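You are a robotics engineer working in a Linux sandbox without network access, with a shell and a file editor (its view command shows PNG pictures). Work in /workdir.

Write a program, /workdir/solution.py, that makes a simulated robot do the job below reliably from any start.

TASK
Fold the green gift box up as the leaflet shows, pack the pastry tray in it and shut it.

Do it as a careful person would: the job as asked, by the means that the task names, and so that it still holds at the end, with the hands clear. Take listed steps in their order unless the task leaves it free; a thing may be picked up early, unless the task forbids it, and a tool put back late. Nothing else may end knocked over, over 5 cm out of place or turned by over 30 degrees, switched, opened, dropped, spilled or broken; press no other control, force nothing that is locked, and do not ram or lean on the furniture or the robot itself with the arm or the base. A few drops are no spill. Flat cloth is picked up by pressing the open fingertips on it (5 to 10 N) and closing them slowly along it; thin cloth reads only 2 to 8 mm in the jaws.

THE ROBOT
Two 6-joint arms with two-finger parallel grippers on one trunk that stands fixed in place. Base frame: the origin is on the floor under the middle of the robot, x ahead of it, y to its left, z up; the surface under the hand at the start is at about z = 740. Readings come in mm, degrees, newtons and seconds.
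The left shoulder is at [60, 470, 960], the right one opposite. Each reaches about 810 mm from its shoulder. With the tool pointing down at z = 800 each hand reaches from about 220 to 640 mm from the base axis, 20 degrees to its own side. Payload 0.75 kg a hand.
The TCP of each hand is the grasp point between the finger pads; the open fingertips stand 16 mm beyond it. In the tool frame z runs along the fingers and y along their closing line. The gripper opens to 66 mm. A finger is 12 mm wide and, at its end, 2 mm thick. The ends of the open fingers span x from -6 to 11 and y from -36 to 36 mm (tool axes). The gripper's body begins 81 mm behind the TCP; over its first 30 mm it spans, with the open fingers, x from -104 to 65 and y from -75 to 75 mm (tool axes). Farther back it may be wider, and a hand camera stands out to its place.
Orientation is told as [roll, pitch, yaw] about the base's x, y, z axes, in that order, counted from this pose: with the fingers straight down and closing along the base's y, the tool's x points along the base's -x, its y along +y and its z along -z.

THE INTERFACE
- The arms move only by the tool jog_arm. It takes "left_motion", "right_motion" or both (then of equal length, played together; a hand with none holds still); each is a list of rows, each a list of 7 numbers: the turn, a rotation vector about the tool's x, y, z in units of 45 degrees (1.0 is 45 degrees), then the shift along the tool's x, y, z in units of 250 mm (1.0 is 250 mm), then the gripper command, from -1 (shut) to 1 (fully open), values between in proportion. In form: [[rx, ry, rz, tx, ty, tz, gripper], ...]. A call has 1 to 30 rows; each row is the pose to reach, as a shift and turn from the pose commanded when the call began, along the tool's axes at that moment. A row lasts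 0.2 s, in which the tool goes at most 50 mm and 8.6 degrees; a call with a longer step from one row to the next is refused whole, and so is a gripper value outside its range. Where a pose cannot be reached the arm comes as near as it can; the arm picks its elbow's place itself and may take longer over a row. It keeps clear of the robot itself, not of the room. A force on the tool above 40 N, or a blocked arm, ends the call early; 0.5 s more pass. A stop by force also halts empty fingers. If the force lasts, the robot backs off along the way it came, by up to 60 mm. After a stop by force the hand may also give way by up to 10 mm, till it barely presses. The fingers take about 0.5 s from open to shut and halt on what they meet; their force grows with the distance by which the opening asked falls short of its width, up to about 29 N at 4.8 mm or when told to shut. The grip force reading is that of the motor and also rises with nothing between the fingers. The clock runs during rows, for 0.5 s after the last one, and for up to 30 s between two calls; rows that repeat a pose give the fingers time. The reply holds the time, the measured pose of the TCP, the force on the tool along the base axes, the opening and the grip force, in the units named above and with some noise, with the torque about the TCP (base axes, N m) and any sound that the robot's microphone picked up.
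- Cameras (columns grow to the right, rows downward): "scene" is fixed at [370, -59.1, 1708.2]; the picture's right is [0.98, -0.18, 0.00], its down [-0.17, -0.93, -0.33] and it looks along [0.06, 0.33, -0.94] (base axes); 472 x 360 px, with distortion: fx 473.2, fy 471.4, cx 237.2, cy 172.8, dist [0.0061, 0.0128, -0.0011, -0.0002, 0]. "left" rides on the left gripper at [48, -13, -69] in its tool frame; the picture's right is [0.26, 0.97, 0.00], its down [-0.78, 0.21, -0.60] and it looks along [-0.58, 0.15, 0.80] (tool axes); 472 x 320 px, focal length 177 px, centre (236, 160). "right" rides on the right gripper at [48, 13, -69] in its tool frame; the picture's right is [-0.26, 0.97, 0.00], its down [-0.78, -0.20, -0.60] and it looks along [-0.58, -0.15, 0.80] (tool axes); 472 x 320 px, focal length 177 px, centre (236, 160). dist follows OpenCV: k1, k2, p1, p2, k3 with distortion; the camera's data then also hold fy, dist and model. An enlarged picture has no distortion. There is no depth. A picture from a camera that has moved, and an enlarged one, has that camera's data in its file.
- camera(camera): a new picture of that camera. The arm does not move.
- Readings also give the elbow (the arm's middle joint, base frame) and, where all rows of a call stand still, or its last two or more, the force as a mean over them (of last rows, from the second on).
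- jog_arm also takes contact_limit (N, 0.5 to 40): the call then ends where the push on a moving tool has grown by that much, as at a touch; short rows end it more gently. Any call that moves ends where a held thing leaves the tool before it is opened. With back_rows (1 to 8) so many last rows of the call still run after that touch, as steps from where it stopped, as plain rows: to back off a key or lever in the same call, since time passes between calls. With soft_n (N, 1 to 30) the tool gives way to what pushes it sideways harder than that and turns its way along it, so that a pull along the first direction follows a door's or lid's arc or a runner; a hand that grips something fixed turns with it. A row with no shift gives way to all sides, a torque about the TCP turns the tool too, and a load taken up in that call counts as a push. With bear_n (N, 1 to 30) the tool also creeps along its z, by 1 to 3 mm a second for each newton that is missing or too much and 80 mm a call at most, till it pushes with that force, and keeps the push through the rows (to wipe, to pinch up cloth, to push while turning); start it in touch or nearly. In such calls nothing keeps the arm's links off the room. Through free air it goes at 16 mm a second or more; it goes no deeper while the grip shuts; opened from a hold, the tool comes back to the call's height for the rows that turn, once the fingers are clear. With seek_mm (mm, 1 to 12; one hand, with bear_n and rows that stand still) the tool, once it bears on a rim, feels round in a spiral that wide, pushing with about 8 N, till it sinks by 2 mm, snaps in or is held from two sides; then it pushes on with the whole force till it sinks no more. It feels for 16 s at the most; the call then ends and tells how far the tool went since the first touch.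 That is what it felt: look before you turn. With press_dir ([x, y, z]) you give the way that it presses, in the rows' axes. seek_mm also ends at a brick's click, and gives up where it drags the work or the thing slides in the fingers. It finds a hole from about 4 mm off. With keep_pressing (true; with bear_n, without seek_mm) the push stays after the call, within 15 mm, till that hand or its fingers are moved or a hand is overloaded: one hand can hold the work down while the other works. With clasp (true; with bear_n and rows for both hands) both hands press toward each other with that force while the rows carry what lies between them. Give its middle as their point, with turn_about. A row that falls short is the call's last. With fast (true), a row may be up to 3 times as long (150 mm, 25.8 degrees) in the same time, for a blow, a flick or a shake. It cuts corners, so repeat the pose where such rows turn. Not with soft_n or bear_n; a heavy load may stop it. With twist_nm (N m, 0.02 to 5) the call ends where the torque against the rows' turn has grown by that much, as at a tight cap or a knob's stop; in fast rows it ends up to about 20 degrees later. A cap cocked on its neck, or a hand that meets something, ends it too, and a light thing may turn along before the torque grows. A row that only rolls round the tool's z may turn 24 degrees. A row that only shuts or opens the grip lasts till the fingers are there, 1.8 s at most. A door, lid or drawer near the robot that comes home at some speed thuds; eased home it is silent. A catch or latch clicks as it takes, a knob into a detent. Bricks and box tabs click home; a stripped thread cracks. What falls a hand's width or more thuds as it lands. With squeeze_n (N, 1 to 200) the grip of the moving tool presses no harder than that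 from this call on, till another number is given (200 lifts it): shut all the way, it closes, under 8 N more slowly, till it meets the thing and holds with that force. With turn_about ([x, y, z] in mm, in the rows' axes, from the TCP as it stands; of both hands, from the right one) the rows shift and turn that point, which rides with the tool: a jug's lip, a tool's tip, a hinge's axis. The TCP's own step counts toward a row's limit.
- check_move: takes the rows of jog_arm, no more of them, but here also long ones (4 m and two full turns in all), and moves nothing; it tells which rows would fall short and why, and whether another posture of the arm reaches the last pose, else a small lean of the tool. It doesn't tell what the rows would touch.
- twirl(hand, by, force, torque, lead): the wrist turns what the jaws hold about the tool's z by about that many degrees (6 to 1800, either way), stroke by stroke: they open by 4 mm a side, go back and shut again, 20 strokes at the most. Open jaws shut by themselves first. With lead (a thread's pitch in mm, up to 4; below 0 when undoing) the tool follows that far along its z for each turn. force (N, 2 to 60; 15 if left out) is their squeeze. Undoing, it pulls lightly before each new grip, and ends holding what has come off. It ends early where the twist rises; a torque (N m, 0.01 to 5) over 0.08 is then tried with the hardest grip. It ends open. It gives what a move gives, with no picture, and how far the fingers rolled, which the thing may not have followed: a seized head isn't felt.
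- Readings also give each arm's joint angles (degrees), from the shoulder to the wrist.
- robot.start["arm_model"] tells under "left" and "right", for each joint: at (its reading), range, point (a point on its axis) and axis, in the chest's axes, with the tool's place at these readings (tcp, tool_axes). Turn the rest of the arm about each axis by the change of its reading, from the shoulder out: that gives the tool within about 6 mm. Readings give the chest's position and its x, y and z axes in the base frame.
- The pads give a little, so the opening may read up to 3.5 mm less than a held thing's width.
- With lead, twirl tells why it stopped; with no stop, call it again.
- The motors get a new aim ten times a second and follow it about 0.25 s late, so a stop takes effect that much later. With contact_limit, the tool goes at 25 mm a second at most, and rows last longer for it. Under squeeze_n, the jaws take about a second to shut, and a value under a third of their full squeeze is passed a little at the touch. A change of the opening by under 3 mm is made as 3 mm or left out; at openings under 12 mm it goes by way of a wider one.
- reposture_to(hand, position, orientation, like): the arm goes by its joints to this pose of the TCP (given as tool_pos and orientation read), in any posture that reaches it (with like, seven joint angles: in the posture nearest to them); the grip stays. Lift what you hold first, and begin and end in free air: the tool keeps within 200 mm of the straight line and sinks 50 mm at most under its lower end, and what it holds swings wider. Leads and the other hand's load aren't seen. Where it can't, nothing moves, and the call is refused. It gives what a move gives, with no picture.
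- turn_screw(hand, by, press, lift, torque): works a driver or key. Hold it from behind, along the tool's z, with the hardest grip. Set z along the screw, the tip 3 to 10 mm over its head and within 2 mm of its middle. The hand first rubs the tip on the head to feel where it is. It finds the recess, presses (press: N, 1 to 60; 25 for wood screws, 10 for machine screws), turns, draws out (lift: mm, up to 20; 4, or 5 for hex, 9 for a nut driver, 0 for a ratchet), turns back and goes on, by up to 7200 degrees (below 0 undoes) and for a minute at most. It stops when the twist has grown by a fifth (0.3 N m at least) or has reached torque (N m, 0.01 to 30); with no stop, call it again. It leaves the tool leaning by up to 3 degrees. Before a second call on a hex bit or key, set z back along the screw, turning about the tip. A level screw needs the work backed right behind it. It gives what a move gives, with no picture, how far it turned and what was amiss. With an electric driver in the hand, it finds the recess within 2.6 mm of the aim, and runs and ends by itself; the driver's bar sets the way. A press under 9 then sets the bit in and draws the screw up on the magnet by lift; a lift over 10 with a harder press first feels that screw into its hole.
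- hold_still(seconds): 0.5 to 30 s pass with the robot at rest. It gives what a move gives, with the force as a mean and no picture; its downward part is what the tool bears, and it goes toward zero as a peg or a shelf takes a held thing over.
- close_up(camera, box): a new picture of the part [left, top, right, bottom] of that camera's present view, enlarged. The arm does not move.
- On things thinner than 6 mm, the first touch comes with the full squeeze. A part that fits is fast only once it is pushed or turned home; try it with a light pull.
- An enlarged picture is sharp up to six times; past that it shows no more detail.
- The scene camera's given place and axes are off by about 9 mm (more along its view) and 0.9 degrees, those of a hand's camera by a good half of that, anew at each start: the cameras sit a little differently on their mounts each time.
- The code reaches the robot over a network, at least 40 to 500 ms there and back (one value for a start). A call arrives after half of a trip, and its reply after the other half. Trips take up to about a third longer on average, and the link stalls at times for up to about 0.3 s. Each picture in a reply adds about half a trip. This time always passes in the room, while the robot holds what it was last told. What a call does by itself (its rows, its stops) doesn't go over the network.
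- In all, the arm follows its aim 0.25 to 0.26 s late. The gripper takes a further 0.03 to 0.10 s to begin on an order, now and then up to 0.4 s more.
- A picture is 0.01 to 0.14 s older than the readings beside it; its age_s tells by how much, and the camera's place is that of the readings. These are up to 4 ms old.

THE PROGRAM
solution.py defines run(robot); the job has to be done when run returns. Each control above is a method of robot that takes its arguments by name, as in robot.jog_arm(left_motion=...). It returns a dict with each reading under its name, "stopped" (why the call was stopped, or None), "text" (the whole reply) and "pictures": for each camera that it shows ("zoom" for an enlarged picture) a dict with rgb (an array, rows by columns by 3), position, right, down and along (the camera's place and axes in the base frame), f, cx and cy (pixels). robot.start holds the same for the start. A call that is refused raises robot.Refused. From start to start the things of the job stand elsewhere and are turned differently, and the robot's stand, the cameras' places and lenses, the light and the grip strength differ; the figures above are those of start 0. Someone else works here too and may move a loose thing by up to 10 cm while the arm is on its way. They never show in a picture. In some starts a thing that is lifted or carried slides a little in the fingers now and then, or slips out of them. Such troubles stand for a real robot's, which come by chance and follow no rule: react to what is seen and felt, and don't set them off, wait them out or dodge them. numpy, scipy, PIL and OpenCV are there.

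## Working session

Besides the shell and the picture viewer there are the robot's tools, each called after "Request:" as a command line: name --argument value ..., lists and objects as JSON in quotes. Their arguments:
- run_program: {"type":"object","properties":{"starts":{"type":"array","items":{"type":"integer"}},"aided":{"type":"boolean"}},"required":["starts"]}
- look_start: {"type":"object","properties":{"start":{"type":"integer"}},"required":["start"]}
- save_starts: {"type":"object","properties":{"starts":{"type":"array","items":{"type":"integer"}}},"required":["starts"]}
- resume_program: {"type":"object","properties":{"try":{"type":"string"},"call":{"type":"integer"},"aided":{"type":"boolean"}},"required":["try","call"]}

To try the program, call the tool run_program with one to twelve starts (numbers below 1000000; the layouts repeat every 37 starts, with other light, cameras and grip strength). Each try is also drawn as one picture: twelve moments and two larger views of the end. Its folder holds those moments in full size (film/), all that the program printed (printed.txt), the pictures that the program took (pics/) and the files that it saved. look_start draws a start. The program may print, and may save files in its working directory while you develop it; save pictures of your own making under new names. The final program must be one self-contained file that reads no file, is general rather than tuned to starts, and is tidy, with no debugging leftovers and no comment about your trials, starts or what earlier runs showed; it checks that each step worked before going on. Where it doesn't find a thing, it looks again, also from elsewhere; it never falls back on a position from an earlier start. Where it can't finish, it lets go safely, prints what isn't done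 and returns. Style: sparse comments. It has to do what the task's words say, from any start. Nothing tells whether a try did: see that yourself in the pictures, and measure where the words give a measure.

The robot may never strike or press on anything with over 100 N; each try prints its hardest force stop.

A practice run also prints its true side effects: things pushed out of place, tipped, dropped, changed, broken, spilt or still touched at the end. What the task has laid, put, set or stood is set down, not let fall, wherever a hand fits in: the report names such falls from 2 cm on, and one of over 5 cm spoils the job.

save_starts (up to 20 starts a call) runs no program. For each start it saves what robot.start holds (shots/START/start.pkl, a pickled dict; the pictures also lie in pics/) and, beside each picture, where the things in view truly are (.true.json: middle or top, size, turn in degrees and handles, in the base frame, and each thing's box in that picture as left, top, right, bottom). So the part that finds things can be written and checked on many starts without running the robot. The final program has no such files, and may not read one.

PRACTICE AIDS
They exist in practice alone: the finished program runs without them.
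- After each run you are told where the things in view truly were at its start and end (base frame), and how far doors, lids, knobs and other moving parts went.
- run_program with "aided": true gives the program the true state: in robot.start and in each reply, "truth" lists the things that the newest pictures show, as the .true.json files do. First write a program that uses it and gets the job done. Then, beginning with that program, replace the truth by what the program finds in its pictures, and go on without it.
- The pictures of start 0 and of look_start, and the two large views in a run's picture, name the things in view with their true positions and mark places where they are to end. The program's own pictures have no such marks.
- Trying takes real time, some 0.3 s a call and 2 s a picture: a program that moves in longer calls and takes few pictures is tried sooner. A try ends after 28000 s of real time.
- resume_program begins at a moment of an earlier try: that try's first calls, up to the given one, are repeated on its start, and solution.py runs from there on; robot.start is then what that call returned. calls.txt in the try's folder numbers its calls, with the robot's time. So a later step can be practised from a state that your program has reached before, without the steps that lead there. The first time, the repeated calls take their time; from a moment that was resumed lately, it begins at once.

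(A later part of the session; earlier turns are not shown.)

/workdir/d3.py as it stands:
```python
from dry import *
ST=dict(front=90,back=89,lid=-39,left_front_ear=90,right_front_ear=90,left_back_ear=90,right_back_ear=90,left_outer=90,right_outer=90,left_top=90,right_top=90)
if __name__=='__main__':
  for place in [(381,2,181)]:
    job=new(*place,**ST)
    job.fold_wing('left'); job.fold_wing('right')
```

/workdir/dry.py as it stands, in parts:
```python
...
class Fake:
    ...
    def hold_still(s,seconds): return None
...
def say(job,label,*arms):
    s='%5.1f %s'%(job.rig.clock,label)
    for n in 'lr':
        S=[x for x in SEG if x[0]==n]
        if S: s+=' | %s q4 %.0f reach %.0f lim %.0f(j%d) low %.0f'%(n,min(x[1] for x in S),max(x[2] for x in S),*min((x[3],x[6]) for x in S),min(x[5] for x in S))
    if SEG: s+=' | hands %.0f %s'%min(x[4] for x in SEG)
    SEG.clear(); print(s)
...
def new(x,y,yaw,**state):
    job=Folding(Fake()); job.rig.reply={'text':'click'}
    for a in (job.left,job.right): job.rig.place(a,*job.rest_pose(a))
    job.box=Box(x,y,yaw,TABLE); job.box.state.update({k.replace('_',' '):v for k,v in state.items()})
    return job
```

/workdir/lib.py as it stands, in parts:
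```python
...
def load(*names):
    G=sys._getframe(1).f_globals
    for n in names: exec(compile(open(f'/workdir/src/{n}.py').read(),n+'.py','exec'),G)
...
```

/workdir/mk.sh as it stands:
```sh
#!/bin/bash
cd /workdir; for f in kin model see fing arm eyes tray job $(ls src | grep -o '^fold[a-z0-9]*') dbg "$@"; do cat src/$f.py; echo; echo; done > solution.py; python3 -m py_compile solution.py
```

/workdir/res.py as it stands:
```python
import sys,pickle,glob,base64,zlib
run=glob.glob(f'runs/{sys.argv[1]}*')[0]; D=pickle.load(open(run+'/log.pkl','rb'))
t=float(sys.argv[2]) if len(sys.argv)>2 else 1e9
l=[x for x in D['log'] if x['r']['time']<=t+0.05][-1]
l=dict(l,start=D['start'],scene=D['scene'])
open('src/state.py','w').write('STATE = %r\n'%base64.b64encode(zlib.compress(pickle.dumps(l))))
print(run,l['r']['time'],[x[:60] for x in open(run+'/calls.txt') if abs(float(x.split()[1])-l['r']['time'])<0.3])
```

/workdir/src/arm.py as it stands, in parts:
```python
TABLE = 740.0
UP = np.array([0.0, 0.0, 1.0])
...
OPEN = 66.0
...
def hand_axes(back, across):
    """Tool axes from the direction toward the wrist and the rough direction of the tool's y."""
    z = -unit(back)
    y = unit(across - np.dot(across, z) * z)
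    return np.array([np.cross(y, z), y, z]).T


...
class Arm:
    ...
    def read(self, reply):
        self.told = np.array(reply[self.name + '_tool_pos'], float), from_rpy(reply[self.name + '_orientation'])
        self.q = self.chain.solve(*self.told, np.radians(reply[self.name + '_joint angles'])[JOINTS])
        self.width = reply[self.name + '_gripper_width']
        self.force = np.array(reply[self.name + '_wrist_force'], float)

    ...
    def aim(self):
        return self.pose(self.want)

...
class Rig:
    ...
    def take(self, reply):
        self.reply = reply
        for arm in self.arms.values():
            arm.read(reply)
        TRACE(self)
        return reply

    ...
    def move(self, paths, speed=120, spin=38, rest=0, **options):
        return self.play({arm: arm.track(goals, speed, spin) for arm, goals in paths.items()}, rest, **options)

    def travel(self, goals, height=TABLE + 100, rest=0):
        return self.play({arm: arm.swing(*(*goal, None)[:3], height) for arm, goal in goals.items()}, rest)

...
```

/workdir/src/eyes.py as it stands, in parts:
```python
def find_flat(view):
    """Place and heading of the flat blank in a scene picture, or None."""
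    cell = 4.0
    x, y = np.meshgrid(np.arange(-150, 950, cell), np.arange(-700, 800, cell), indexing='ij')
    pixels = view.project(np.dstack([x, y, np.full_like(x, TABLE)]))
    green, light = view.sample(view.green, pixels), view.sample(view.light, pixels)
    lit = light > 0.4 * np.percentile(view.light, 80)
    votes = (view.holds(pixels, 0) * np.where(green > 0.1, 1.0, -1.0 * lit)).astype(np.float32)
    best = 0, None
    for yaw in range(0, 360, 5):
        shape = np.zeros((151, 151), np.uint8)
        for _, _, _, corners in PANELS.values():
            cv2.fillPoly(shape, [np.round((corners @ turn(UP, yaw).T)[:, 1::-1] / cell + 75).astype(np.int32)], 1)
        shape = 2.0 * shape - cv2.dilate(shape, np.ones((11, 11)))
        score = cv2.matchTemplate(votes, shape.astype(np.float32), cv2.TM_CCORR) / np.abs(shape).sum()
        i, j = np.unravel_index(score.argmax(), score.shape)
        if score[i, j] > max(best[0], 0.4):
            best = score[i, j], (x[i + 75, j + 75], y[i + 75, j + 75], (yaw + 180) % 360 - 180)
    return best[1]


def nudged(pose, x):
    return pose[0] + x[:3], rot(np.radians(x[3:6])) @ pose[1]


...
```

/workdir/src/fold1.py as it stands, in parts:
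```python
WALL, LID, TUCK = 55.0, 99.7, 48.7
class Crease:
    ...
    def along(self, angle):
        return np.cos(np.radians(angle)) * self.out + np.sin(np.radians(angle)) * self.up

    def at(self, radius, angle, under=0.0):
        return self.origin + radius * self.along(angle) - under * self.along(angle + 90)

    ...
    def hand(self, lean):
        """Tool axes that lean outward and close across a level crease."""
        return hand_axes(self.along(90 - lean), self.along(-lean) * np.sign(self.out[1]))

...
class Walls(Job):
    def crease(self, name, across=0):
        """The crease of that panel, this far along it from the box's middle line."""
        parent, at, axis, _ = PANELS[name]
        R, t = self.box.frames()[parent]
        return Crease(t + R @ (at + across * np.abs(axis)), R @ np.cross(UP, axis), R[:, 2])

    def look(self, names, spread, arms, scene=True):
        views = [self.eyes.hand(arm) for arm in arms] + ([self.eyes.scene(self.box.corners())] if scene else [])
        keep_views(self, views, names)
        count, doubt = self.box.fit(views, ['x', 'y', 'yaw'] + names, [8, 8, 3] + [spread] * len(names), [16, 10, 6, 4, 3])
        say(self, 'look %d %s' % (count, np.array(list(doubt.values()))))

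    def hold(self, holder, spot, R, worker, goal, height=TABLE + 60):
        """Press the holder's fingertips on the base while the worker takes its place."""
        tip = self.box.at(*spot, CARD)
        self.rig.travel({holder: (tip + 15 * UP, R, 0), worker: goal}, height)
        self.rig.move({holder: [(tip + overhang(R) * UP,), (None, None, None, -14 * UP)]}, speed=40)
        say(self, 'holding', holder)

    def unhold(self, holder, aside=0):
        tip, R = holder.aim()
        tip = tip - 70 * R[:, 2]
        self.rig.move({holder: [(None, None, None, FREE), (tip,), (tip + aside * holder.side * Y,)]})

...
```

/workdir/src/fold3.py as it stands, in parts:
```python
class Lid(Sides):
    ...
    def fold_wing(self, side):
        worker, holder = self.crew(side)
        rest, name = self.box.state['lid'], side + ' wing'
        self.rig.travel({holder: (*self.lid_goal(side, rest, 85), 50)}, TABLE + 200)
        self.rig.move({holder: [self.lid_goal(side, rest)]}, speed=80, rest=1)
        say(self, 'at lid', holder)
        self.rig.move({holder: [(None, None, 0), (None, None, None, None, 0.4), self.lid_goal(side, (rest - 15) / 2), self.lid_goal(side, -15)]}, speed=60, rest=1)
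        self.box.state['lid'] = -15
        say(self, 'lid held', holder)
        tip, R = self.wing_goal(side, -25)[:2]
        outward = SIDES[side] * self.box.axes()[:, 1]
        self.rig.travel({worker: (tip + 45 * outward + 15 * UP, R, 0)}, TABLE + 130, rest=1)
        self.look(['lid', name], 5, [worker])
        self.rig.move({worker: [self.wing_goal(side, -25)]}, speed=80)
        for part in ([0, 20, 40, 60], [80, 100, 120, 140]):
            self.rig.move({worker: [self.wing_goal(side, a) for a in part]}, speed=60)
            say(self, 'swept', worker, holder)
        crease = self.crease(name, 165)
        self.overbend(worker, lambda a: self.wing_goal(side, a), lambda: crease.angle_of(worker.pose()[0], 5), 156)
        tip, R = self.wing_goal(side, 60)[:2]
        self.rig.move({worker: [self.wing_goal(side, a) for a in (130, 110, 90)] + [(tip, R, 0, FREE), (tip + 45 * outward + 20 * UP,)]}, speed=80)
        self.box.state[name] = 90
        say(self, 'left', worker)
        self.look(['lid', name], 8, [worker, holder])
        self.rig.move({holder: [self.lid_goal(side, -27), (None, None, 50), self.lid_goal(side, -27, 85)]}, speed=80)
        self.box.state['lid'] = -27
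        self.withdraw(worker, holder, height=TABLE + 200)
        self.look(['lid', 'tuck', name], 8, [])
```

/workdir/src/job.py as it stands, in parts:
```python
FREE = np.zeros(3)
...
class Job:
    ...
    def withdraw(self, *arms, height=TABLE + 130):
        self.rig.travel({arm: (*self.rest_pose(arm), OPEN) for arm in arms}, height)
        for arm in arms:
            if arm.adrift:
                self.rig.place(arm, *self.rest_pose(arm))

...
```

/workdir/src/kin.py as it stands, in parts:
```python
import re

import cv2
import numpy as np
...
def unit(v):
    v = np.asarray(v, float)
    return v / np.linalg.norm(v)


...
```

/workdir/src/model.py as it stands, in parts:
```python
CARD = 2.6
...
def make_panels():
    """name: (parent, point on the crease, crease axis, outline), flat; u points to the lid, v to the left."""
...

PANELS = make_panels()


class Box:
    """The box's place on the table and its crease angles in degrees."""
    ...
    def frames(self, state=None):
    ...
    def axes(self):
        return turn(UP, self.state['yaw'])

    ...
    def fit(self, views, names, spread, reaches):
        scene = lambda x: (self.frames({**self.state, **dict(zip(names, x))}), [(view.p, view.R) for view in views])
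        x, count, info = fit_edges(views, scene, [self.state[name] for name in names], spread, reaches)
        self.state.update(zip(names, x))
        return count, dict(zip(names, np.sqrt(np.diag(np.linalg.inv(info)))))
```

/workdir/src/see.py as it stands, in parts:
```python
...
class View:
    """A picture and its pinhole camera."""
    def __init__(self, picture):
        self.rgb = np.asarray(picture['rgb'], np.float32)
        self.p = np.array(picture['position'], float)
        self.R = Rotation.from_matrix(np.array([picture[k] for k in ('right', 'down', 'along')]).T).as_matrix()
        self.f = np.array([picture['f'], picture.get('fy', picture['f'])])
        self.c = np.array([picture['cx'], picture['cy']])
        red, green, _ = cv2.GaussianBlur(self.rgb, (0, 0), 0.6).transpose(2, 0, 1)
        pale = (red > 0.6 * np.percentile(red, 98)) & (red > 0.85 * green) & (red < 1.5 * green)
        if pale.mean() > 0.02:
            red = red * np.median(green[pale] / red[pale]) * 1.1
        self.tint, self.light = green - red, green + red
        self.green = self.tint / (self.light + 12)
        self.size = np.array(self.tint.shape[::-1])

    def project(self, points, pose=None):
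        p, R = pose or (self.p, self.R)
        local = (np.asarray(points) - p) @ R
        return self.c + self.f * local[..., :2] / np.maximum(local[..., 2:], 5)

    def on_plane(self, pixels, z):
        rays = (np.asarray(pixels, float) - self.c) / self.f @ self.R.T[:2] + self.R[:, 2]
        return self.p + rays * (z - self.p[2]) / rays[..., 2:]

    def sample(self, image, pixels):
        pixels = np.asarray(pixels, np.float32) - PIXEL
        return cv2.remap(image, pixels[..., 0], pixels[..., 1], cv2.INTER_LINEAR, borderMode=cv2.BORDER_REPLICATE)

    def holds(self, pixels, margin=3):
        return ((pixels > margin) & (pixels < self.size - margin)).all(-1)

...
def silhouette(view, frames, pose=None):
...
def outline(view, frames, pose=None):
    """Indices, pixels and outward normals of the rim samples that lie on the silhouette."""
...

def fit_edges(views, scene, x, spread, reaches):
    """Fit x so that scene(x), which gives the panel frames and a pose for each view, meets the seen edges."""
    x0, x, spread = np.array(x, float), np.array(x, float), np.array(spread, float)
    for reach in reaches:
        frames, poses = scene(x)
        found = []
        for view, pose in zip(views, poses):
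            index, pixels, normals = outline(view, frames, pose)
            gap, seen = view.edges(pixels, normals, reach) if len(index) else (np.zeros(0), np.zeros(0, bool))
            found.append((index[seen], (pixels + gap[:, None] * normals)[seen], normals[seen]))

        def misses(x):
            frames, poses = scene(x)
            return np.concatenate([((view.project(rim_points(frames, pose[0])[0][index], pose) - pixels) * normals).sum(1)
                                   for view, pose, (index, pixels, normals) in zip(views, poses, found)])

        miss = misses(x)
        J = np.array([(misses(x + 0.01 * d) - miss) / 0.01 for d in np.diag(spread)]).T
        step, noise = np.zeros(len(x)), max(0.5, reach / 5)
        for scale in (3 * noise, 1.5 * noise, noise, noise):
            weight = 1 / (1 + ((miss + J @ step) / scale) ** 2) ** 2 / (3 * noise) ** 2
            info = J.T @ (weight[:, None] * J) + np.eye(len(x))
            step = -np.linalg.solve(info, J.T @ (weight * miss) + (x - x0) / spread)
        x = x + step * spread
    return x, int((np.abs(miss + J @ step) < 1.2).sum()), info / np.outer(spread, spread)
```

```bash
cd /workdir && sed -i 's/s\/ tray \[-0-9,\]+ y\[-0-9\]+ t\[0-9\]+\/\/; /s\/ (Lo|Ro|RFe|RBe|LFe|LBe|F|B)=(88|89|90)\/\/g; s\/ (Lt|Rt)=9[45]\/\/g; s\/ (Li|Ri)=8[45]\/\/g; s\/ tray 4[78][0-9],-3[23][0-9],754 y[-0-9]+ t0\/\/; /' lg && cat lg && ./lg
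```

```text
#!/bin/bash
cd /workdir; for d in $(ls -d runs/* | tail -${1:-1}); do echo "== $d"; sed -E 's/ (Lo|Ro|RFe|RBe|LFe|LBe|F|B)=(88|89|90)//g; s/ (Lt|Rt)=9[45]//g; s/ (Li|Ri)=8[45]//g; s/ tray 4[78][0-9],-3[23][0-9],754 y[-0-9]+ t0//; s/box ([0-9]+,-?[0-9]+),74[0-2] /\1 /; s/ t0 / /; s/\[ +/[/g; s/  +/ /g' $d/log.txt | grep -v '^ *[~^]*$' | cut -c1-230 | tail -${2:-70}; done
== runs/044_start3
 tray [479. -331. 270.] 0.78817236
349.1 at tray r[-93.6 335. 16.3] e[-0.7 0.4 1.3] F[-1 1 2] w66 | 385,5 y181 lid=-40
351.6 gripped r[-93.1 335.3 15.4] e[-0.1 0.7 0.4] F[1 0 6] w55 | 385,5 y181 lid=-40
353.0 lifted r[-93.3 334.6 58.6] e[-0.4 -0. -1.4] F[0 0 -6] w55 | 385,5 y181 tray 485,-325,797 y-90 t1 lid=-40
356.2 over box r[1.7 -2.3 93.2] e[-0.3 -2.3 3.2] F[10 14 -1] w55 | 385,5 y181 tray 383,9,831 y-89 t0 lid=-40
 tray [377.6 5. 271. ] 0.5983837
tray in hand [377.6 5. 271. ]
356.2 look 178 [0.2 0.2 0.1 0.2] | 385,5 y181 tray 383,9,831 y-89 t0 lid=-40 | est 380.7,1.8 y180.9 lid=-40 tuck=3 Li=90 Ri=90
358.3 lowered r[2.9 -2.3 34.9] e[0.9 -2.3 2. ] F[0 -1 2] w55 | 385,5 y181 tray 382,9,773 y-89 t0 lid=-40
359.9 set down r[3.1 -2.3 19. ] e[1.1 -2.3 2.6] F[1 2 4] w55 | 385,5 y181 tray 382,8,757 y-89 t0 lid=-40
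363.6 let go r[2.4 -0.9 87.1] e[0.4 -0.9 -0.8] F[-1 -1 -5] w63 | 382,5 y181 tray 378,7,757 y-89 t0 lid=-40
 tray [374.7 4.8 272. ] 0.6409502
tray in box [374.7 4.8 272. ]
367.3 look 213 [0.2 0.2 0.1 0.3 0.8] | 382,5 y181 tray 378,7,757 y-89 t0 tuck=2 | est 378.0,1.4 y180.7 lid=-40 tuck=3 Li=90 Ri=90
373.1 at lid l[110.1 -24. 121.3] e[0.8 1. 0.4] F[2 -8 3] w51 | 382,5 y181 tray 378,7,757 y-89 t0 lid=-40 tuck=2
375.7 lid held l[75.9 -24.4 140.4] e[-0.5 0.6 1.5] F[5 -8 0] w2 | 384,6 y180 tray 380,9,757 y-90 t0 lid=-18 tuck=2
378.5 look 293 [0.2 0.2 0.1 0.2 0.7] | 383,6 y180 tray 380,9,757 y-89 t0 lid=-18 tuck=2 | est 379.2,3.2 y180.0 lid=-15 tuck=3 Lw=2 Li=90 Ri=90
381.6 swept r[45.7 94.9 122.1] e[3.9 -4.6 1.6] F[8 4 1] w0 l[70.8 -24.8 140.9] e[-7.2 -2.5 2. ] F[1 -6 0] w2 | 391,12 y183 tray 387,14,758 y-87 t0 lid=-18 tuck=2 Lw=45
383.2 swept r[39.2 53.2 121.8] e[-3.9 0.4 1.7] F[4 6 2] w0 l[71.7 -24.8 140.5] e[-6.2 -2.5 1.5] F[2 -6 1] w2 | 390,12 y182 tray 387,15,757 y-88 t0 lid=-18 tuck=2 Lw=142
384.8 over 156 151 r[48. 47.7 118.6] e[-2.3 1.3 0.6] F[-1 2 2] w0 | 387,10 y182 tray 384,13,757 y-88 t0 lid=-18 tuck=2 Lw=161
386.2 over 161 157 r[51.4 45.4 118. ] e[-1.4 0.6 0.8] F[-5 0 3] w0 | 387,10 y182 tray 384,12,757 y-88 t0 lid=-18 tuck=2 Lw=168
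390.7 held 160 r[52.9 45.4 116.5] e[0.1 0.6 -0.7] F[-3 0 3] w0 | 387,9 y181 tray 383,12,757 y-88 t0 lid=-18 tuck=2 Lw=171
392.9 left r[41.9 144. 139.4] e[0.6 -0.5 -1.1] F[-6 -5 -4] w0 | 386,9 y181 tray 383,11,757 y-88 t0 lid=-18 tuck=2 Lw=100
392.9 look 419 [0.2 0.2 0.1 0.1 3.6] | 386,9 y181 tray 383,11,757 y-88 t0 lid=-18 tuck=2 Lw=100 | est 381.9,5.6 y181.2 lid=-16 tuck=3 Lw=90 Li=90 Ri=90
399.2 look 168 [0.2 0.1 0.1 0.3 0.9 8. ] | 390,10 y182 tray 386,12,757 y-88 t0 tuck=2 Lw=100 | est 385.1,6.3 y181.6 lid=-30 tuck=1 Lw=90 Li=90 Ri=90
404.7 at lid r[96.8 22.5 132.8] e[-0. -2.5 2.7] F[2 6 2] w51 | 390,10 y182 tray 386,12,757 y-88 t0 lid=-33 tuck=2 Lw=100
407.4 lid held r[75.3 22.5 141.6] e[-1.1 -2.5 2.7] F[4 7 1] w2 | 391,9 y182 tray 388,11,757 y-88 t0 B=91 lid=-18 tuck=2 Lw=100
410.2 look 161 [0.4 0.3 0.3 0.4 1.1] | 391,9 y182 tray 388,11,757 y-88 t0 B=91 lid=-18 tuck=2 Lw=100 | est 388.2,5.4 y182.3 lid=-14 tuck=1 Lw=90 Li=90 Rw=1 Ri=90
413.6 swept l[45.4 -95.5 121.4] e[4.8 4.1 1.2] F[8 -5 1] w0 r[71.6 24. 141.9] e[-8.1 0.8 3. ] F[0 4 1] w2 | 399,3 y179 tray 397,6,758 y-90 t0 B=91 lid=-18 tuck=2 Lw=100 Rw=44
415.2 swept l[38.8 -54.8 121.5] e[-3. -1.9 1.6] F[4 -7 1] w0 r[71.6 24.6 141.5] e[-8. 1.4 2.6] F[1 3 3] w2 | 399,2 y180 tray 396,5,757 y-90 t0 B=91 lid=-18 tuck=2 Lw=100 Rw=140
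416.8 over 156 151 l[46.9 -46.9 119.7] e[-2. -0.5 1.7] F[-2 -1 3] w0 | 396,5 y181 tray 394,7,757 y-89 t0 lid=-18 tuck=2 Lw=100 Rw=159
418.2 over 161 158 l[50.8 -46. 117.5] e[-0.6 -1.1 0.2] F[-4 2 3] w0 | 396,5 y181 tray 394,8,757 y-89 t0 lid=-18 tuck=2 Lw=100 Rw=167
422.7 held 160 l[52. -46. 116.8] e[0.6 -1.2 -0.5] F[-3 -1 3] w0 | 396,6 y181 tray 393,8,757 y-89 t0 lid=-18 tuck=2 Lw=100 Rw=169
425.0 left l[41.6 -144.4 139.2] e[1.5 0.2 -1.1] F[-4 4 -4] w0 | 396,6 y181 tray 393,8,757 y-89 t0 lid=-18 tuck=2 Lw=100 Rw=99
425.0 look 383 [0.2 0.2 0.1 0.1 4.8] | 396,6 y181 tray 393,8,757 y-89 t0 lid=-18 tuck=2 Lw=100 Rw=99 | est 391.3,2.5 y180.6 lid=-15 tuck=1 Lw=90 Li=90 Rw=89 Ri=90
431.5 look 152 [0.2 0.1 0.1 0.7 2. 8. ] | 397,6 y181 tray 395,9,757 y-89 t0 tuck=2 Lw=100 Rw=99 | est 393.0,2.8 y181.0 lid=-30 tuck=3 Lw=90 Li=90 Rw=89 Ri=90
```

```bash
cd /workdir
sed -i 's/lambda: crease.angle_of(worker.pose()\[0\], 5), 156)/lambda: crease.angle_of(worker.pose()[0], 5), 149)/' src/fold3.py
python3 - <<'E'
s=open('/workdir/src/fold1.py').read()
s=s.replace("tip = self.box.at(*spot, CARD)","tip = self.box.at(*(*spot, CARD)[:3])")
open('/workdir/src/fold1.py','w').write(s)
E
cat >> src/fold3.py <<'E'

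    def fold_tuck(self):
        worker, holder = self.right, self.left
        lid, aside = self.crease('lid', -20), self.box.axes()[:, 1]

        def goal(angle, tuck, out=0, push=0):
            back = unit(lid.along(angle + tuck) + np.interp(tuck, [0, 60], [0.45, 0.8]) * aside)
            R = hand_axes(back, lid.along(angle + tuck + 90))
            tip = lid.at(LID, angle) + 25 * lid.along(angle + tuck) + out * back
            return tip, R * ([1, 1, 1] if R[:, 0] @ aside > 0 else [-1, -1, 1])

        rest = self.box.state['lid']
        self.hold(holder, (0, -86, 57), self.crease('right outer').hand(38), worker, (*goal(rest, 0, 55), 40), TABLE + 200)
        self.rig.move({worker: [goal(rest, 0)]}, speed=80, rest=1)
        say(self, 'at tuck', worker)
        self.rig.move({worker: [(None, None, 0), (None, None, None, None, 0.4)] + [goal(rest, a) for a in (20, 40, 60)]}, speed=60)
        say(self, 'tuck 60', worker, holder)
        self.rig.move({worker: [goal(-32, a) for a in (80, 100, 115)]}, speed=60, rest=20)
        say(self, 'tuck 115', worker, holder)
        self.rig.move({worker: [goal(-30, 90), goal(-28, 70), (None, None, 40), goal(-28, 70, 60)]}, speed=80, rest=1)
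        self.box.state.update({'lid': -28, 'tuck': 65})
        say(self, 'off', worker)
        self.look(['lid', 'tuck'], 10, [worker, holder])

    def close_lid(self):
        worker, holder = self.right, self.left
        lid, aside = self.crease('lid'), self.box.axes()[:, 1]

        def goal(angle, depth, lean=None, width=None, tuck=None):
            """The rear fingertip lies on the lid this far from its end, the front one as far down the tuck."""
            rear = lid.at(LID - depth, angle, CARD / 2)
            if tuck is not None:
                front = lid.at(LID, angle) + depth * lid.along(angle + tuck) - CARD / 2 * lid.along(angle + tuck + 90)
                lean, width = angle - 90 + tuck / 2, np.linalg.norm(front - rear)
            R = hand_axes(lid.along(lean) + 0.6 * aside, lid.along(lean + 90))
            return rear + width / 2 * lid.along(lean + 90) + 2.6 * lid.along(lean), R * ([1, 1, 1] if R[:, 0] @ aside > 0 else [-1, -1, 1]), width

        rest = self.box.state['lid']
        tip, R, _ = goal(rest - 6, 20, -15, OPEN)
        self.rig.travel({worker: (tip - 85 * R[:, 2], R, OPEN)}, TABLE + 200)
        self.rig.move({worker: [(tip,)]}, speed=80)
        say(self, 'astride', worker)
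        for part in ([(rest, 20, -15, OPEN), (-10, 20, -20, OPEN), (10, 20, -25, OPEN)], [(28, 22, -25, OPEN), (32, 30, None, None, 65)],
                     [(36, 32, None, None, 90)], [(42, 33, None, None, 114)], [(52, 33, None, None, 114)], [(60, 32, None, None, 114)], [(68, 29, None, None, 110)]):
            self.rig.move({worker: [goal(*g) for g in part]}, speed=50)
            say(self, 'close %s' % (part[-1],), worker)
        self.rig.move({worker: [goal(70, 27, 0, 45)]}, speed=50)
        say(self, 'upright', worker)
        self.rig.move({worker: [goal(80, 22, 0, 50), goal(90, 18, 0, 50), (None, None, None, -10 * UP)]}, speed=40, rest=1)
        say(self, 'pressed', worker, holder)
        self.rig.take(self.robot.hold_still(seconds=5))
        self.rig.move({worker: [(None, None, None, FREE), (worker.aim()[0] + 60 * UP,)]}, speed=40, rest=1)
        say(self, 'released', worker)
        self.unhold(holder)
        self.withdraw(worker, holder)
        self.box.state.update({'lid': 88, 'tuck': 90})
        self.look(['lid'], 10, [])
E
cat > d4.py <<'E'
from d3 import *
for place in [(393,3,181)]:
    job=new(*place,**dict(ST,lid=-30,left_wing=93,right_wing=93))
    job.fold_tuck(); job.close_lid()
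E
python3 d4.py
```

```text
  5.1 holding | l q4 34 reach 435 lim 39(j1) low 89 | r q4 38 reach 418 lim 51(j4) low 226 | hands 97 rail/f-
  6.5 at tuck | r q4 32 reach 432 lim 50(j1) low 183 | hands 75 rail/f-
  9.6 tuck 60 | r q4 31 reach 492 lim 37(j1) low 165 | hands 66 rail/f+
 15.4 tuck 115 | r q4 62 reach 556 lim 8(j1) low 77 | hands 60 rail/cam
 18.5 off | r q4 73 reach 556 lim 8(j1) low 77 | hands 61 rail/cam
 22.2 astride | r q4 23 reach 518 lim 33(j1) low 155 | hands 84 rail/f-
 23.8 close (10, 20, -25, 66.0) | r q4 20 reach 445 lim 46(j1) low 155 | hands 81 rail/f-
 25.1 close (32, 30, None, None, 65) | r q4 18 reach 453 lim 43(j1) low 145 | hands 81 rail/f-
 26.1 close (36, 32, None, None, 90) | r q4 18 reach 484 lim 37(j1) low 145 | hands 85 rail/f+
 27.2 close (42, 33, None, None, 114) | r q4 35 reach 523 lim 29(j1) low 136 | hands 89 rail/f+
 28.2 close (52, 33, None, None, 114) | r q4 55 reach 550 lim 21(j1) low 117 | hands 78 rail/cam
 29.3 close (60, 32, None, None, 114) | r q4 67 reach 571 lim 13(j1) low 102 | hands 75 f+/f-
 30.4 close (68, 29, None, None, 110) | r q4 76 reach 588 lim 6(j1) low 88 | hands 75 f+/f-
 31.8 upright | r q4 46 reach 588 lim 6(j1) low 88 | hands 71 rail/cam
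 34.0 pressed | r q4 46 reach 530 lim 23(j1) low 95 | hands 65 rail/cam
 36.9 released | r q4 46 reach 537 lim 23(j1) low 95 | hands 65 rail/cam
```

```bash
cd /workdir && sed -i 's/lid.along(lean) + 0.6 \* aside/lid.along(lean) + np.interp(lean, [-25, 25], [0.45, 0.85]) * aside/; s/np.interp(tuck, \[0, 60\], \[0.45, 0.8\])/np.interp(tuck, [0, 80], [0.45, 0.9])/' src/fold3.py && python3 d4.py | cut -c1-120 && python3 res.py 044 && cat > src/e.py <<'E'
def script(job):
    job.fold_tuck()
    job.close_lid()
E
./mk.sh state e
```

```text
  5.1 holding | l q4 34 reach 435 lim 39(j1) low 89 | r q4 38 reach 418 lim 51(j4) low 226 | hands 97 rail/f-
  6.5 at tuck | r q4 32 reach 432 lim 50(j1) low 183 | hands 75 rail/f-
  9.6 tuck 60 | r q4 31 reach 494 lim 37(j1) low 166 | hands 66 rail/f+
 15.7 tuck 115 | r q4 63 reach 543 lim 11(j1) low 76 | hands 67 rail/cam
 18.7 off | r q4 71 reach 543 lim 11(j1) low 76 | hands 68 rail/cam
 22.4 astride | r q4 27 reach 512 lim 34(j1) low 160 | hands 83 rail/f-
 24.0 close (10, 20, -25, 66.0) | r q4 27 reach 462 lim 44(j1) low 160 | hands 82 rail/f-
 25.3 close (32, 30, None, None, 65) | r q4 27 reach 470 lim 41(j1) low 155 | hands 78 rail/rail
 26.3 close (36, 32, None, None, 90) | r q4 27 reach 486 lim 37(j1) low 148 | hands 78 rail/rail
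 27.4 close (42, 33, None, None, 114) | r q4 36 reach 510 lim 30(j1) low 128 | hands 88 rail/f+
 28.4 close (52, 33, None, None, 114) | r q4 51 reach 529 lim 24(j1) low 105 | hands 84 f+/f-
 29.5 close (60, 32, None, None, 114) | r q4 60 reach 545 lim 18(j1) low 88 | hands 79 f+/f-
 30.6 close (68, 29, None, None, 110) | r q4 67 reach 562 lim 12(j1) low 75 | hands 76 f+/f-
 32.0 upright | r q4 44 reach 562 lim 12(j1) low 75 | hands 76 f+/f-
 34.2 pressed | r q4 44 reach 526 lim 23(j1) low 92 | hands 70 rail/cam
 37.1 released | r q4 44 reach 532 lim 23(j1) low 92 | hands 70 rail/cam
runs/044_start3 431.5 ['269 431.5 s jog_arm\n', '270 431.6 s close_up\n']
```

Request:
resume_program --try "044_start3" --call 269 --aided true

```text
start 3: the program ran to its end; ended at 483 s after 25 calls; force stops 0; side effects: none; picture: runs/045_start3/film.png
truly, at the start (base frame, mm): green gift box middle [316.0, 35.0, 741.0], turned -95.0 degrees; pastry tray middle [406.0, -260.0, 754.0], turned -105.0 degrees; green gift box inside top [320.0, 35.0, 743.0], turned -95.0 degrees; green gift box left outer wall middle [326.0, 151.0, 741.0], turned to -0.0 degrees (shut 90.0, open 0.0); green gift box left back ear middle [403.0, 136.0, 741.0], turned to 0.0 degrees (shut 90.0, open 0.0); green gift box left wall top middle [329.0, 182.0, 741.0], turned to -0.0 degrees (shut 90.0, open 0.0); green gift box back wall middle [395.0, 29.0, 741.0], turned to -0.0 degrees (shut 90.0, open 0.0); green gift box left front ear middle [248.0, 149.0, 741.0], turned to -0.0 degrees (shut 90.0, open 0.0); green gift box left inner wall middle [331.0, 212.0, 741.0], turned to -0.0 degrees (shut 90.0, open 0.0); green gift box front wall middle [238.0, 42.0, 741.0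], turned to 0.0 degrees (shut 90.0, open 0.0); green gift box left lid wing middle [481.0, 118.0, 741.0], turned to 0.0 degrees (shut 90.0, open 0.0); green gift box lid middle [472.0, 22.0, 741.0], turned to -0.0 degrees (shut 90.0, open 0.0); green gift box right outer wall middle [306.0, -80.0, 741.0], turned to -0.0 degrees (shut 90.0, open 0.0); green gift box right back ear middle [384.0, -78.0, 741.0], turned to 0.0 degrees (shut 90.0, open 0.0); green gift box right front ear middle [230.0, -65.0, 741.0], turned to -0.0 degrees (shut 90.0, open 0.0); green gift box right wall top middle [303.0, -111.0, 741.0], turned to -0.0 degrees (shut 90.0, open 0.0)
truly, at the end (base frame, mm): green gift box middle [398.0, 4.0, 741.0], turned 93.0 degrees; pastry tray middle [395.0, 6.0, 757.0], turned -87.0 degrees; green gift box inside top [394.0, 4.0, 743.0], turned 93.0 degrees; green gift box right wall top middle [394.0, 89.0, 796.0], turned to 94.4 degrees (shut 90.0, open 0.0); green gift box left wall top middle [402.0, -81.0, 796.0], turned to 94.2 degrees (shut 90.0, open 0.0); green gift box right outer wall middle [394.0, 92.0, 769.0], turned to 89.5 degrees (shut 90.0, open 0.0); green gift box left outer wall middle [402.0, -85.0, 769.0], turned to 89.5 degrees (shut 90.0, open 0.0); green gift box right back ear middle [365.0, 87.0, 767.0], turned to 89.5 degrees (shut 90.0, open 0.0); green gift box right inner wall middle [394.0, 85.0, 769.0], turned to 84.8 degrees (shut 90.0, open 0.0); green gift box left inner wall middle [402.0, -78.0, 769.0], turned to 85.0 degrees (shut 90.0, open 0.0); green gift box right lid wing middle [394.0, 78.0, 775.0], turned to 98.9 degrees (shut 90.0, open 0.0); green gift box left lid wing middle [401.0, -70.0,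 775.0], turned to 100.0 degrees (shut 90.0, open 0.0); green gift box left front ear middle [431.0, -80.0, 768.0], turned to 89.4 degrees (shut 90.0, open 0.0)
truly, parts that move: green gift box left outer wall turns from 90 (shut) to 0 (open) degrees: -0 at the start, -0 to 89.5 on the way, 89.5 at the end; green gift box left back ear turns from 90 (shut) to 0 (open) degrees: 0 at the start, 0 to 89.4 on the way, 89.4 at the end; green gift box left wall top turns from 90 (shut) to 0 (open) degrees: -0 at the start, -0 to 94.5 on the way, 94.2 at the end; green gift box back wall turns from 90 (shut) to 0 (open) degrees: -0 at the start, -0 to 91.2 on the way, 91.2 at the end; green gift box left front ear turns from 90 (shut) to 0 (open) degrees: -0 at the start, -0 to 89.4 on the way, 89.4 at the end; green gift box left inner wall turns from 90 (shut) to 0 (open) degrees: -0 at the start, -0 to 85 on the way, 85 at the end; green gift box front wall turns from 90 (shut) to 0 (open) degrees: 0 at the start, 0 to 89.6 on the way, 89.2 at the end; green gift box left lid wing turns from 90 (shut) to 0 (open) degrees: 0 at the start, 0 to 171.1 on the way, 100 at the end
```

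```bash
cd /workdir && ./lg | sed -E 's/ tray [-0-9,]+ y[-0-9]+ t0//'
```

```text
== runs/045_start3
436.9 holding l[-0.6 -86.8 57.6] e[-0.6 -0.8 -0.7] F[-3 0 16] w0 | 397,6 y181 B=91 lid=-33 tuck=2 Lw=100 Rw=99
438.5 at tuck r[118.1 -22.5 165.5] e[0.5 -2.5 2.8] F[2 8 1] w42 | 397,6 y181 B=91 lid=-33 tuck=2 Lw=100 Rw=99
442.1 tuck 60 r[91.8 -24.4 167.8] e[-0.8 -4.4 4.5] F[5 1 1] w2 l[-0.4 -86.5 57.7] e[-0.4 -0.5 -0.5] F[-1 0 16] w0 | 398,6 y182 lid=-32 tuck=58 Lw=100 Rw=99
448.2 tuck 115 r[79.9 -22.7 143.7] e[-2.4 -2.7 0.3] F[6 1 1] w2 l[1.1 -84.9 57.6] e[1.1 1.1 -0.7] F[-3 2 14] w0 | 397,4 y182 lid=-33 tuck=114 Lw=100 Rw=99
451.6 off r[52.8 17.9 195.1] e[-1.8 -0.8 -1.8] F[-1 -2 -5] w40 | 398,4 y183 lid=-33 tuck=65 Lw=100 Rw=99
451.6 look 243 [0.2 0.2 0.1 0.1 0.5] | 398,4 y183 lid=-33 tuck=65 Lw=100 Rw=99 | est 393.8,0.5 y182.4 lid=-32 tuck=67 Lw=90 Li=90 Rw=89 Ri=90
455.9 astride r[70.4 -0.9 130.9] e[-2.5 -0.9 1.9] F[3 6 1] w66 | 398,4 y183 lid=-33 tuck=65 Lw=100 Rw=99
457.9 close (10, 20, -25, 66.0) r[15.7 -3.5 153.7] e[2.7 -3.5 1.6] F[7 8 1] w66 | 398,4 y183 B=91 lid=4 tuck=65 Lw=100 Rw=99
459.3 close (32, 30, None, None, 65) r[-5.2 -2.4 134.5] e[-1. -2.4 3.8] F[-1 0 3] w52 | 398,4 y183 B=91 lid=27 tuck=65 Lw=100 Rw=99
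460.6 close (36, 32, None, None, 90) r[-11.2 -3.1 125.9] e[-3.4 -3.1 6.7] F[7 7 3] w46 | 398,4 y183 B=91 lid=33 tuck=79 Lw=100 Rw=99
461.7 close (42, 33, None, None, 114) r[-16.2 -2.6 116.9] e[-6.8 -2.6 9.4] F[5 5 3] w39 | 398,4 y183 B=91 lid=39 tuck=97 Lw=100 Rw=99
462.7 close (52, 33, None, None, 114) r[-24.2 -2.4 105.9] e[-6.8 -2.4 9.9] F[6 5 3] w39 | 398,4 y183 B=91 lid=48 tuck=99 Lw=100 Rw=99
463.7 close (60, 32, None, None, 114) r[-29.2 -2.2 96.5] e[-6.7 -2.2 9.9] F[6 5 4] w39 | 398,4 y183 lid=55 tuck=101 Lw=100 Rw=99
464.9 close (68, 29, None, None, 110) r[-33. -1.6 87.3] e[-4.6 -1.6 9.2] F[10 8 4] w33 | 398,4 y183 lid=61 tuck=106 Lw=100 Rw=99
466.5 upright r[-36.2 -1.4 89.6] e[1. -1.4 2.9] F[-8 -6 0] w43 | 398,4 y183 lid=65 tuck=104 Lw=100 Rw=99
468.9 pressed r[-49.8 -3.9 57.2] e[4.2 -3.9 -5.1] F[2 -1 6] w51 l[-0.1 -87.6 57.4] e[1.3 0.7 -0.9] F[0 2 14] w0 | 398,4 y183 lid=91 tuck=88 Lw=100 Rw=99
477.4 released r[-55.6 -0.8 121.1] e[-1.6 -0.8 -1.2] F[-2 -3 -6] w51 | 398,4 y183 B=91 lid=91 tuck=88 Lw=100 Rw=99
482.8 look 137 [0.1 0.1 0.1 1. ] | 398,4 y183 Lw=100 Rw=99 | est 393.8,0.6 y182.6 lid=89 tuck=90 Lw=90 Li=90 Rw=89 Ri=90
```

View /workdir/runs/045_start3/film.png

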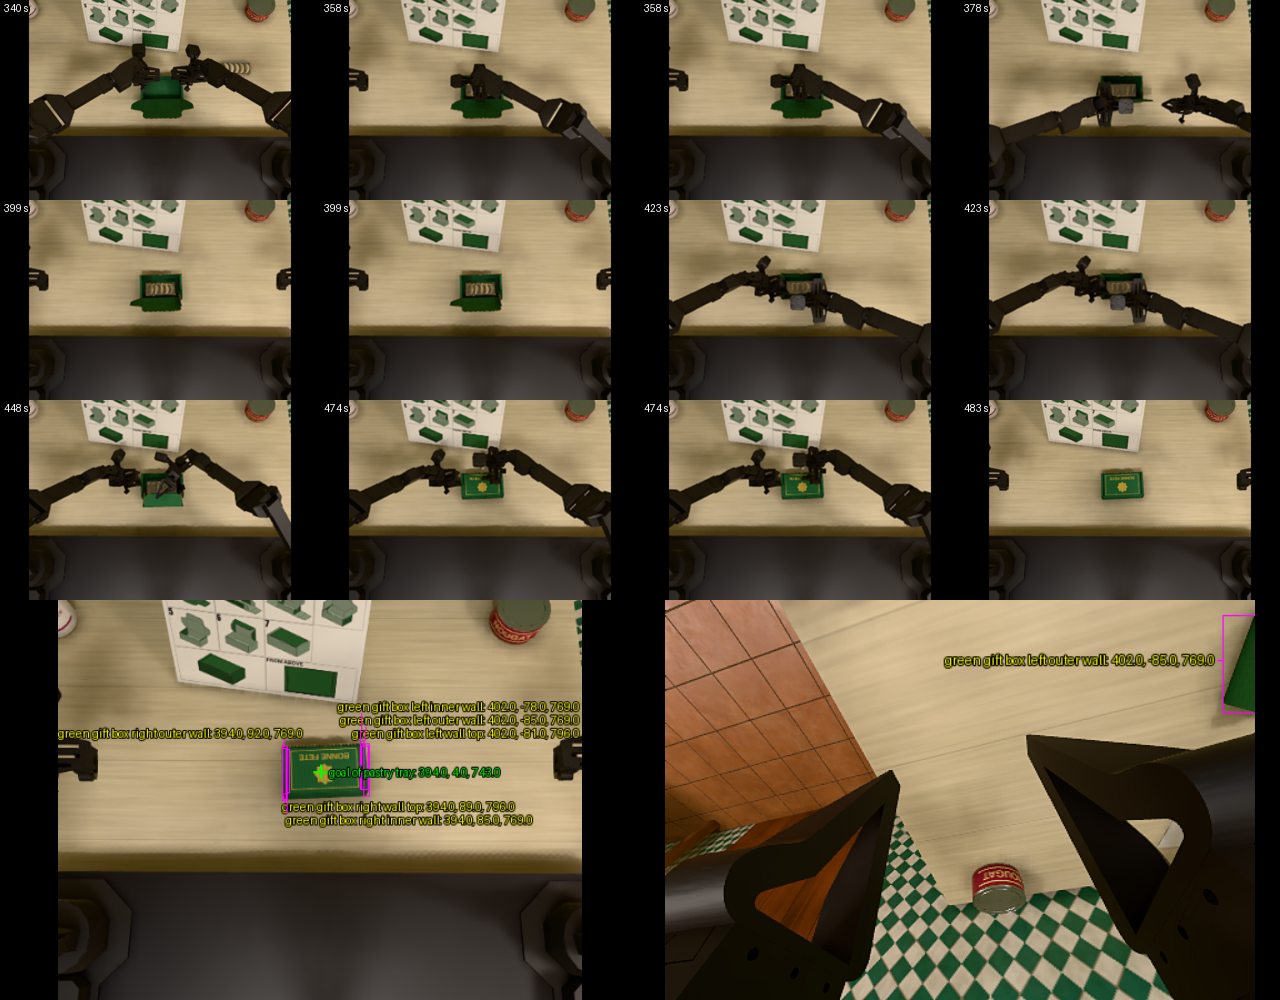

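```bash
cd /workdir
cp -r src src_045; python3 - <<'E'
import pickle
D=pickle.load(open('/workdir/runs/045_start3/log.pkl','rb'))
for l in D['log'][-8:]:
    r=l['r']; T={t['name'].replace('green gift box ',''):t for t in r.get('truth') or []}
    print(r['time'],{k:T[k]['now'] for k in ('lid','tuck flap','back wall','front wall') if k in T},[x for x in r['text'].split('\n') if 'heard' in x])
E
cat runs/045_start3/printed.txt | head
```

```text
463.7 {'lid': 55.3, 'tuck flap': 100.6, 'front wall': 89.5} []
464.9 {'lid': 61.0, 'tuck flap': 106.0, 'front wall': 89.6} []
466.5 {'lid': 64.9, 'tuck flap': 103.6, 'front wall': 89.1} []
468.9 {'lid': 91.3, 'tuck flap': 88.2, 'front wall': 89.1} []
474.4 {'lid': 91.4, 'tuck flap': 88.1, 'front wall': 89.2} []
477.4 {'lid': 91.4, 'tuck flap': 88.1, 'back wall': 91.2, 'front wall': 89.2} []
479.6 {'lid': 91.4, 'tuck flap': 88.1, 'front wall': 89.2} []
482.8 {} []
```

```bash
cd /workdir && python3 - <<'E'
s=open('src/see.py').read()
s=s.replace("""        self.size = np.array(self.tint.shape[::-1])
""","""        lit = self.light > 0.4 * np.percentile(self.light, 80)
        self.card = np.where(self.green > 0.1, 1, -1.0 * lit).astype(np.float32)
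        self.size = np.array(self.tint.shape[::-1])
""")
s=s.replace('''def fit_edges(''','''def agreement(views, frames):
    """The share of the unhidden outline at which the green card does end."""
    good = bad = 0
    for view in views:
        _, pixels, normals = outline(view, frames)
        if len(pixels):
            inside, outside = view.sample(view.card, pixels[:, None] + np.array([[-4], [4]]) * normals[:, None]).T
            good += ((inside > 0) & (outside < 0)).sum()
            bad += ((inside < 0) | (outside > 0)).sum()
    return good / (good + bad + 5)


def fit_edges(''')
open('src/see.py','w').write(s)
s=open('src/model.py').read()
s=s.replace("PANELS = make_panels()\n","""PANELS = make_panels()
RANGES = {'front': (0, 110), 'back': (0, 110), 'lid': (-60, 90), 'tuck': (0, 110),
          'ear': (-40, 110), 'wing': (0, 110), 'outer': (0, 90), 'top': (0, 90)}
""")
s+='''
    def scan(self, views, names):
        """Try these creases at all angles, and take those that cover the seen card clearly better."""
        cover = lambda state: sum(view.card[silhouette(view, self.frames(state)) > 0].sum() for view in views)
        grids = [range(low, high + 1, 10) for low, high in (RANGES[name.split()[-1]] for name in names)]
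        best = max(({**self.state, **dict(zip(names, angles))} for angles in product(*grids)), key=cover)
        if cover(best) > cover(self.state) + 150:
            self.state = best
'''
open('src/model.py','w').write(s)
s=open('src/kin.py').read()
s=s.replace("import re\n","import re\nfrom itertools import product\n")
open('src/kin.py','w').write(s)
s=open('src/eyes.py').read()
a=s.index("def find_flat"); b=s.index("def nudged")
s='''def find_box(view, box, yaws):
    """Place and heading of the box, folded as it is thought to be, in a scene picture, or None."""
    cell = 4.0
    x, y = np.meshgrid(np.arange(-150, 950, cell), np.arange(-700, 800, cell), indexing='ij')
    pixels = view.project(np.dstack([x, y, np.full_like(x, TABLE)]))
    votes = (view.holds(pixels, 0) * view.sample(view.card, pixels)).astype(np.float32)
    best = 0.35, None
    for yaw in yaws:
        shape = np.zeros((151, 151), np.uint8)
        for name, (R, t) in box.frames({**box.state, 'yaw': yaw}).items():
            shadow = view.on_plane(view.project(PANELS[name][3] @ R.T + t), TABLE) - box.at(0, 0, 0)
            cv2.fillPoly(shape, [np.round(shadow[:, 1::-1] / cell + 75).astype(np.int32)], 1)
        shape = 2.0 * shape - cv2.dilate(shape, np.ones((11, 11)))
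        score = cv2.matchTemplate(votes, shape.astype(np.float32), cv2.TM_CCORR) / np.abs(shape).sum()
        i, j = np.unravel_index(score.argmax(), score.shape)
        if score[i, j] > best[0]:
            best = score[i, j], (x[i + 75, j + 75], y[i + 75, j + 75], yaw)
    return best[1]


'''+s[b:]
open('src/eyes.py','w').write(s)
E
cat > t4.py <<'E'
from dry import *
import glob,time
for r in ['039','040','042','043','044','045']:
    V=pickle.load(open(glob.glob(f'runs/{r}*/views.pkl')[0],'rb'))
    for d in V[::2]:
        views=[View(v) for v in d['views']]
        box=Box(0,0,0,TABLE); box.state.update(d['state'])
        n,_=box.fit(views,['x','y','yaw']+d['names'],[8,8,3]+[8]*len(d['names']),[16,10,6,4,3])
        s='%s %5.1f n%d ag %.2f'%(r,d['t'],n,agreement(views,box.frames()))+str([round(agreement([v],box.frames()),2) for v in views]).replace('np.float64','')
        good=dict(box.state)
        for dx,dy in [(25,0),(0,40),(-70,50)]:
            box.state=dict(good,x=good['x']+dx,y=good['y']+dy)
            n,_=box.fit(views,['x','y','yaw']+d['names'],[8,8,3]+[8]*len(d['names']),[16,10,6,4,3])
            s+=' | off %.0f n%d %.2f'%(np.hypot(box.state['x']-good['x'],box.state['y']-good['y']),n,agreement(views,box.frames()))
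        print(s)
E
python3 t4.py
```

```text
039 140.6 n353 ag 0.70[(0.65), (0.67), (0.71)] | off 24 n125 0.24 | off 37 n50 0.10 | off 85 n8 0.04
039 180.9 n482 ag 0.96[(0.91), (0.9), (0.95)] | off 26 n78 0.18 | off 32 n87 0.31 | off 84 n8 0.02
040 209.7 n399 ag 0.90[(0.89), (0.63), (0.95)] | off 22 n48 0.16 | off 37 n130 0.27 | off 82 n9 0.03
040 251.4 n382 ag 0.97[(0.94), (0.97)] | off 18 n32 0.11 | off 39 n67 0.35 | off 85 n8 0.06
042 251.1 n385 ag 0.97[(0.94), (0.97)] | off 18 n38 0.11 | off 39 n67 0.32 | off 85 n8 0.05
042 299.5 n1 ag 0.01[(0.0), (0.01)] | off 25 n1 0.00 | off 35 n4 0.01 | off 84 n8 0.01
043 259.0 n288 ag 0.79[(0.94), (0.71)] | off 19 n43 0.12 | off 42 n54 0.24 | off 83 n7 0.02
043 292.1 n348 ag 0.97[(0.78), (0.92), (0.96)] | off 0 n243 0.70 | off 33 n65 0.30 | off 87 n2 0.00
043 332.9 n308 ag 0.96[(0.88), (0.92), (0.96)] | off 17 n115 0.40 | off 39 n61 0.18 | off 86 n0 0.00
044 356.2 n178 ag 0.77[(0.3), (0.96)] | off 22 n19 0.10 | off 38 n41 0.12 | off 89 n11 0.04
044 378.5 n291 ag 0.83[(0.88), (0.75)] | off 18 n54 0.12 | off 37 n103 0.44 | off 86 n9 0.04
044 399.2 n168 ag 0.88[(0.88)] | off 20 n48 0.24 | off 38 n44 0.19 | off 86 n0 0.01
044 425.0 n383 ag 0.85[(0.94), (0.88), (0.6)] | off 23 n104 0.20 | off 38 n173 0.47 | off 88 n5 0.02
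045 451.6 n243 ag 0.92[(0.9), (0.93), (0.87)] | off 21 n48 0.22 | off 43 n97 0.36 | off 87 n1 0.01
```

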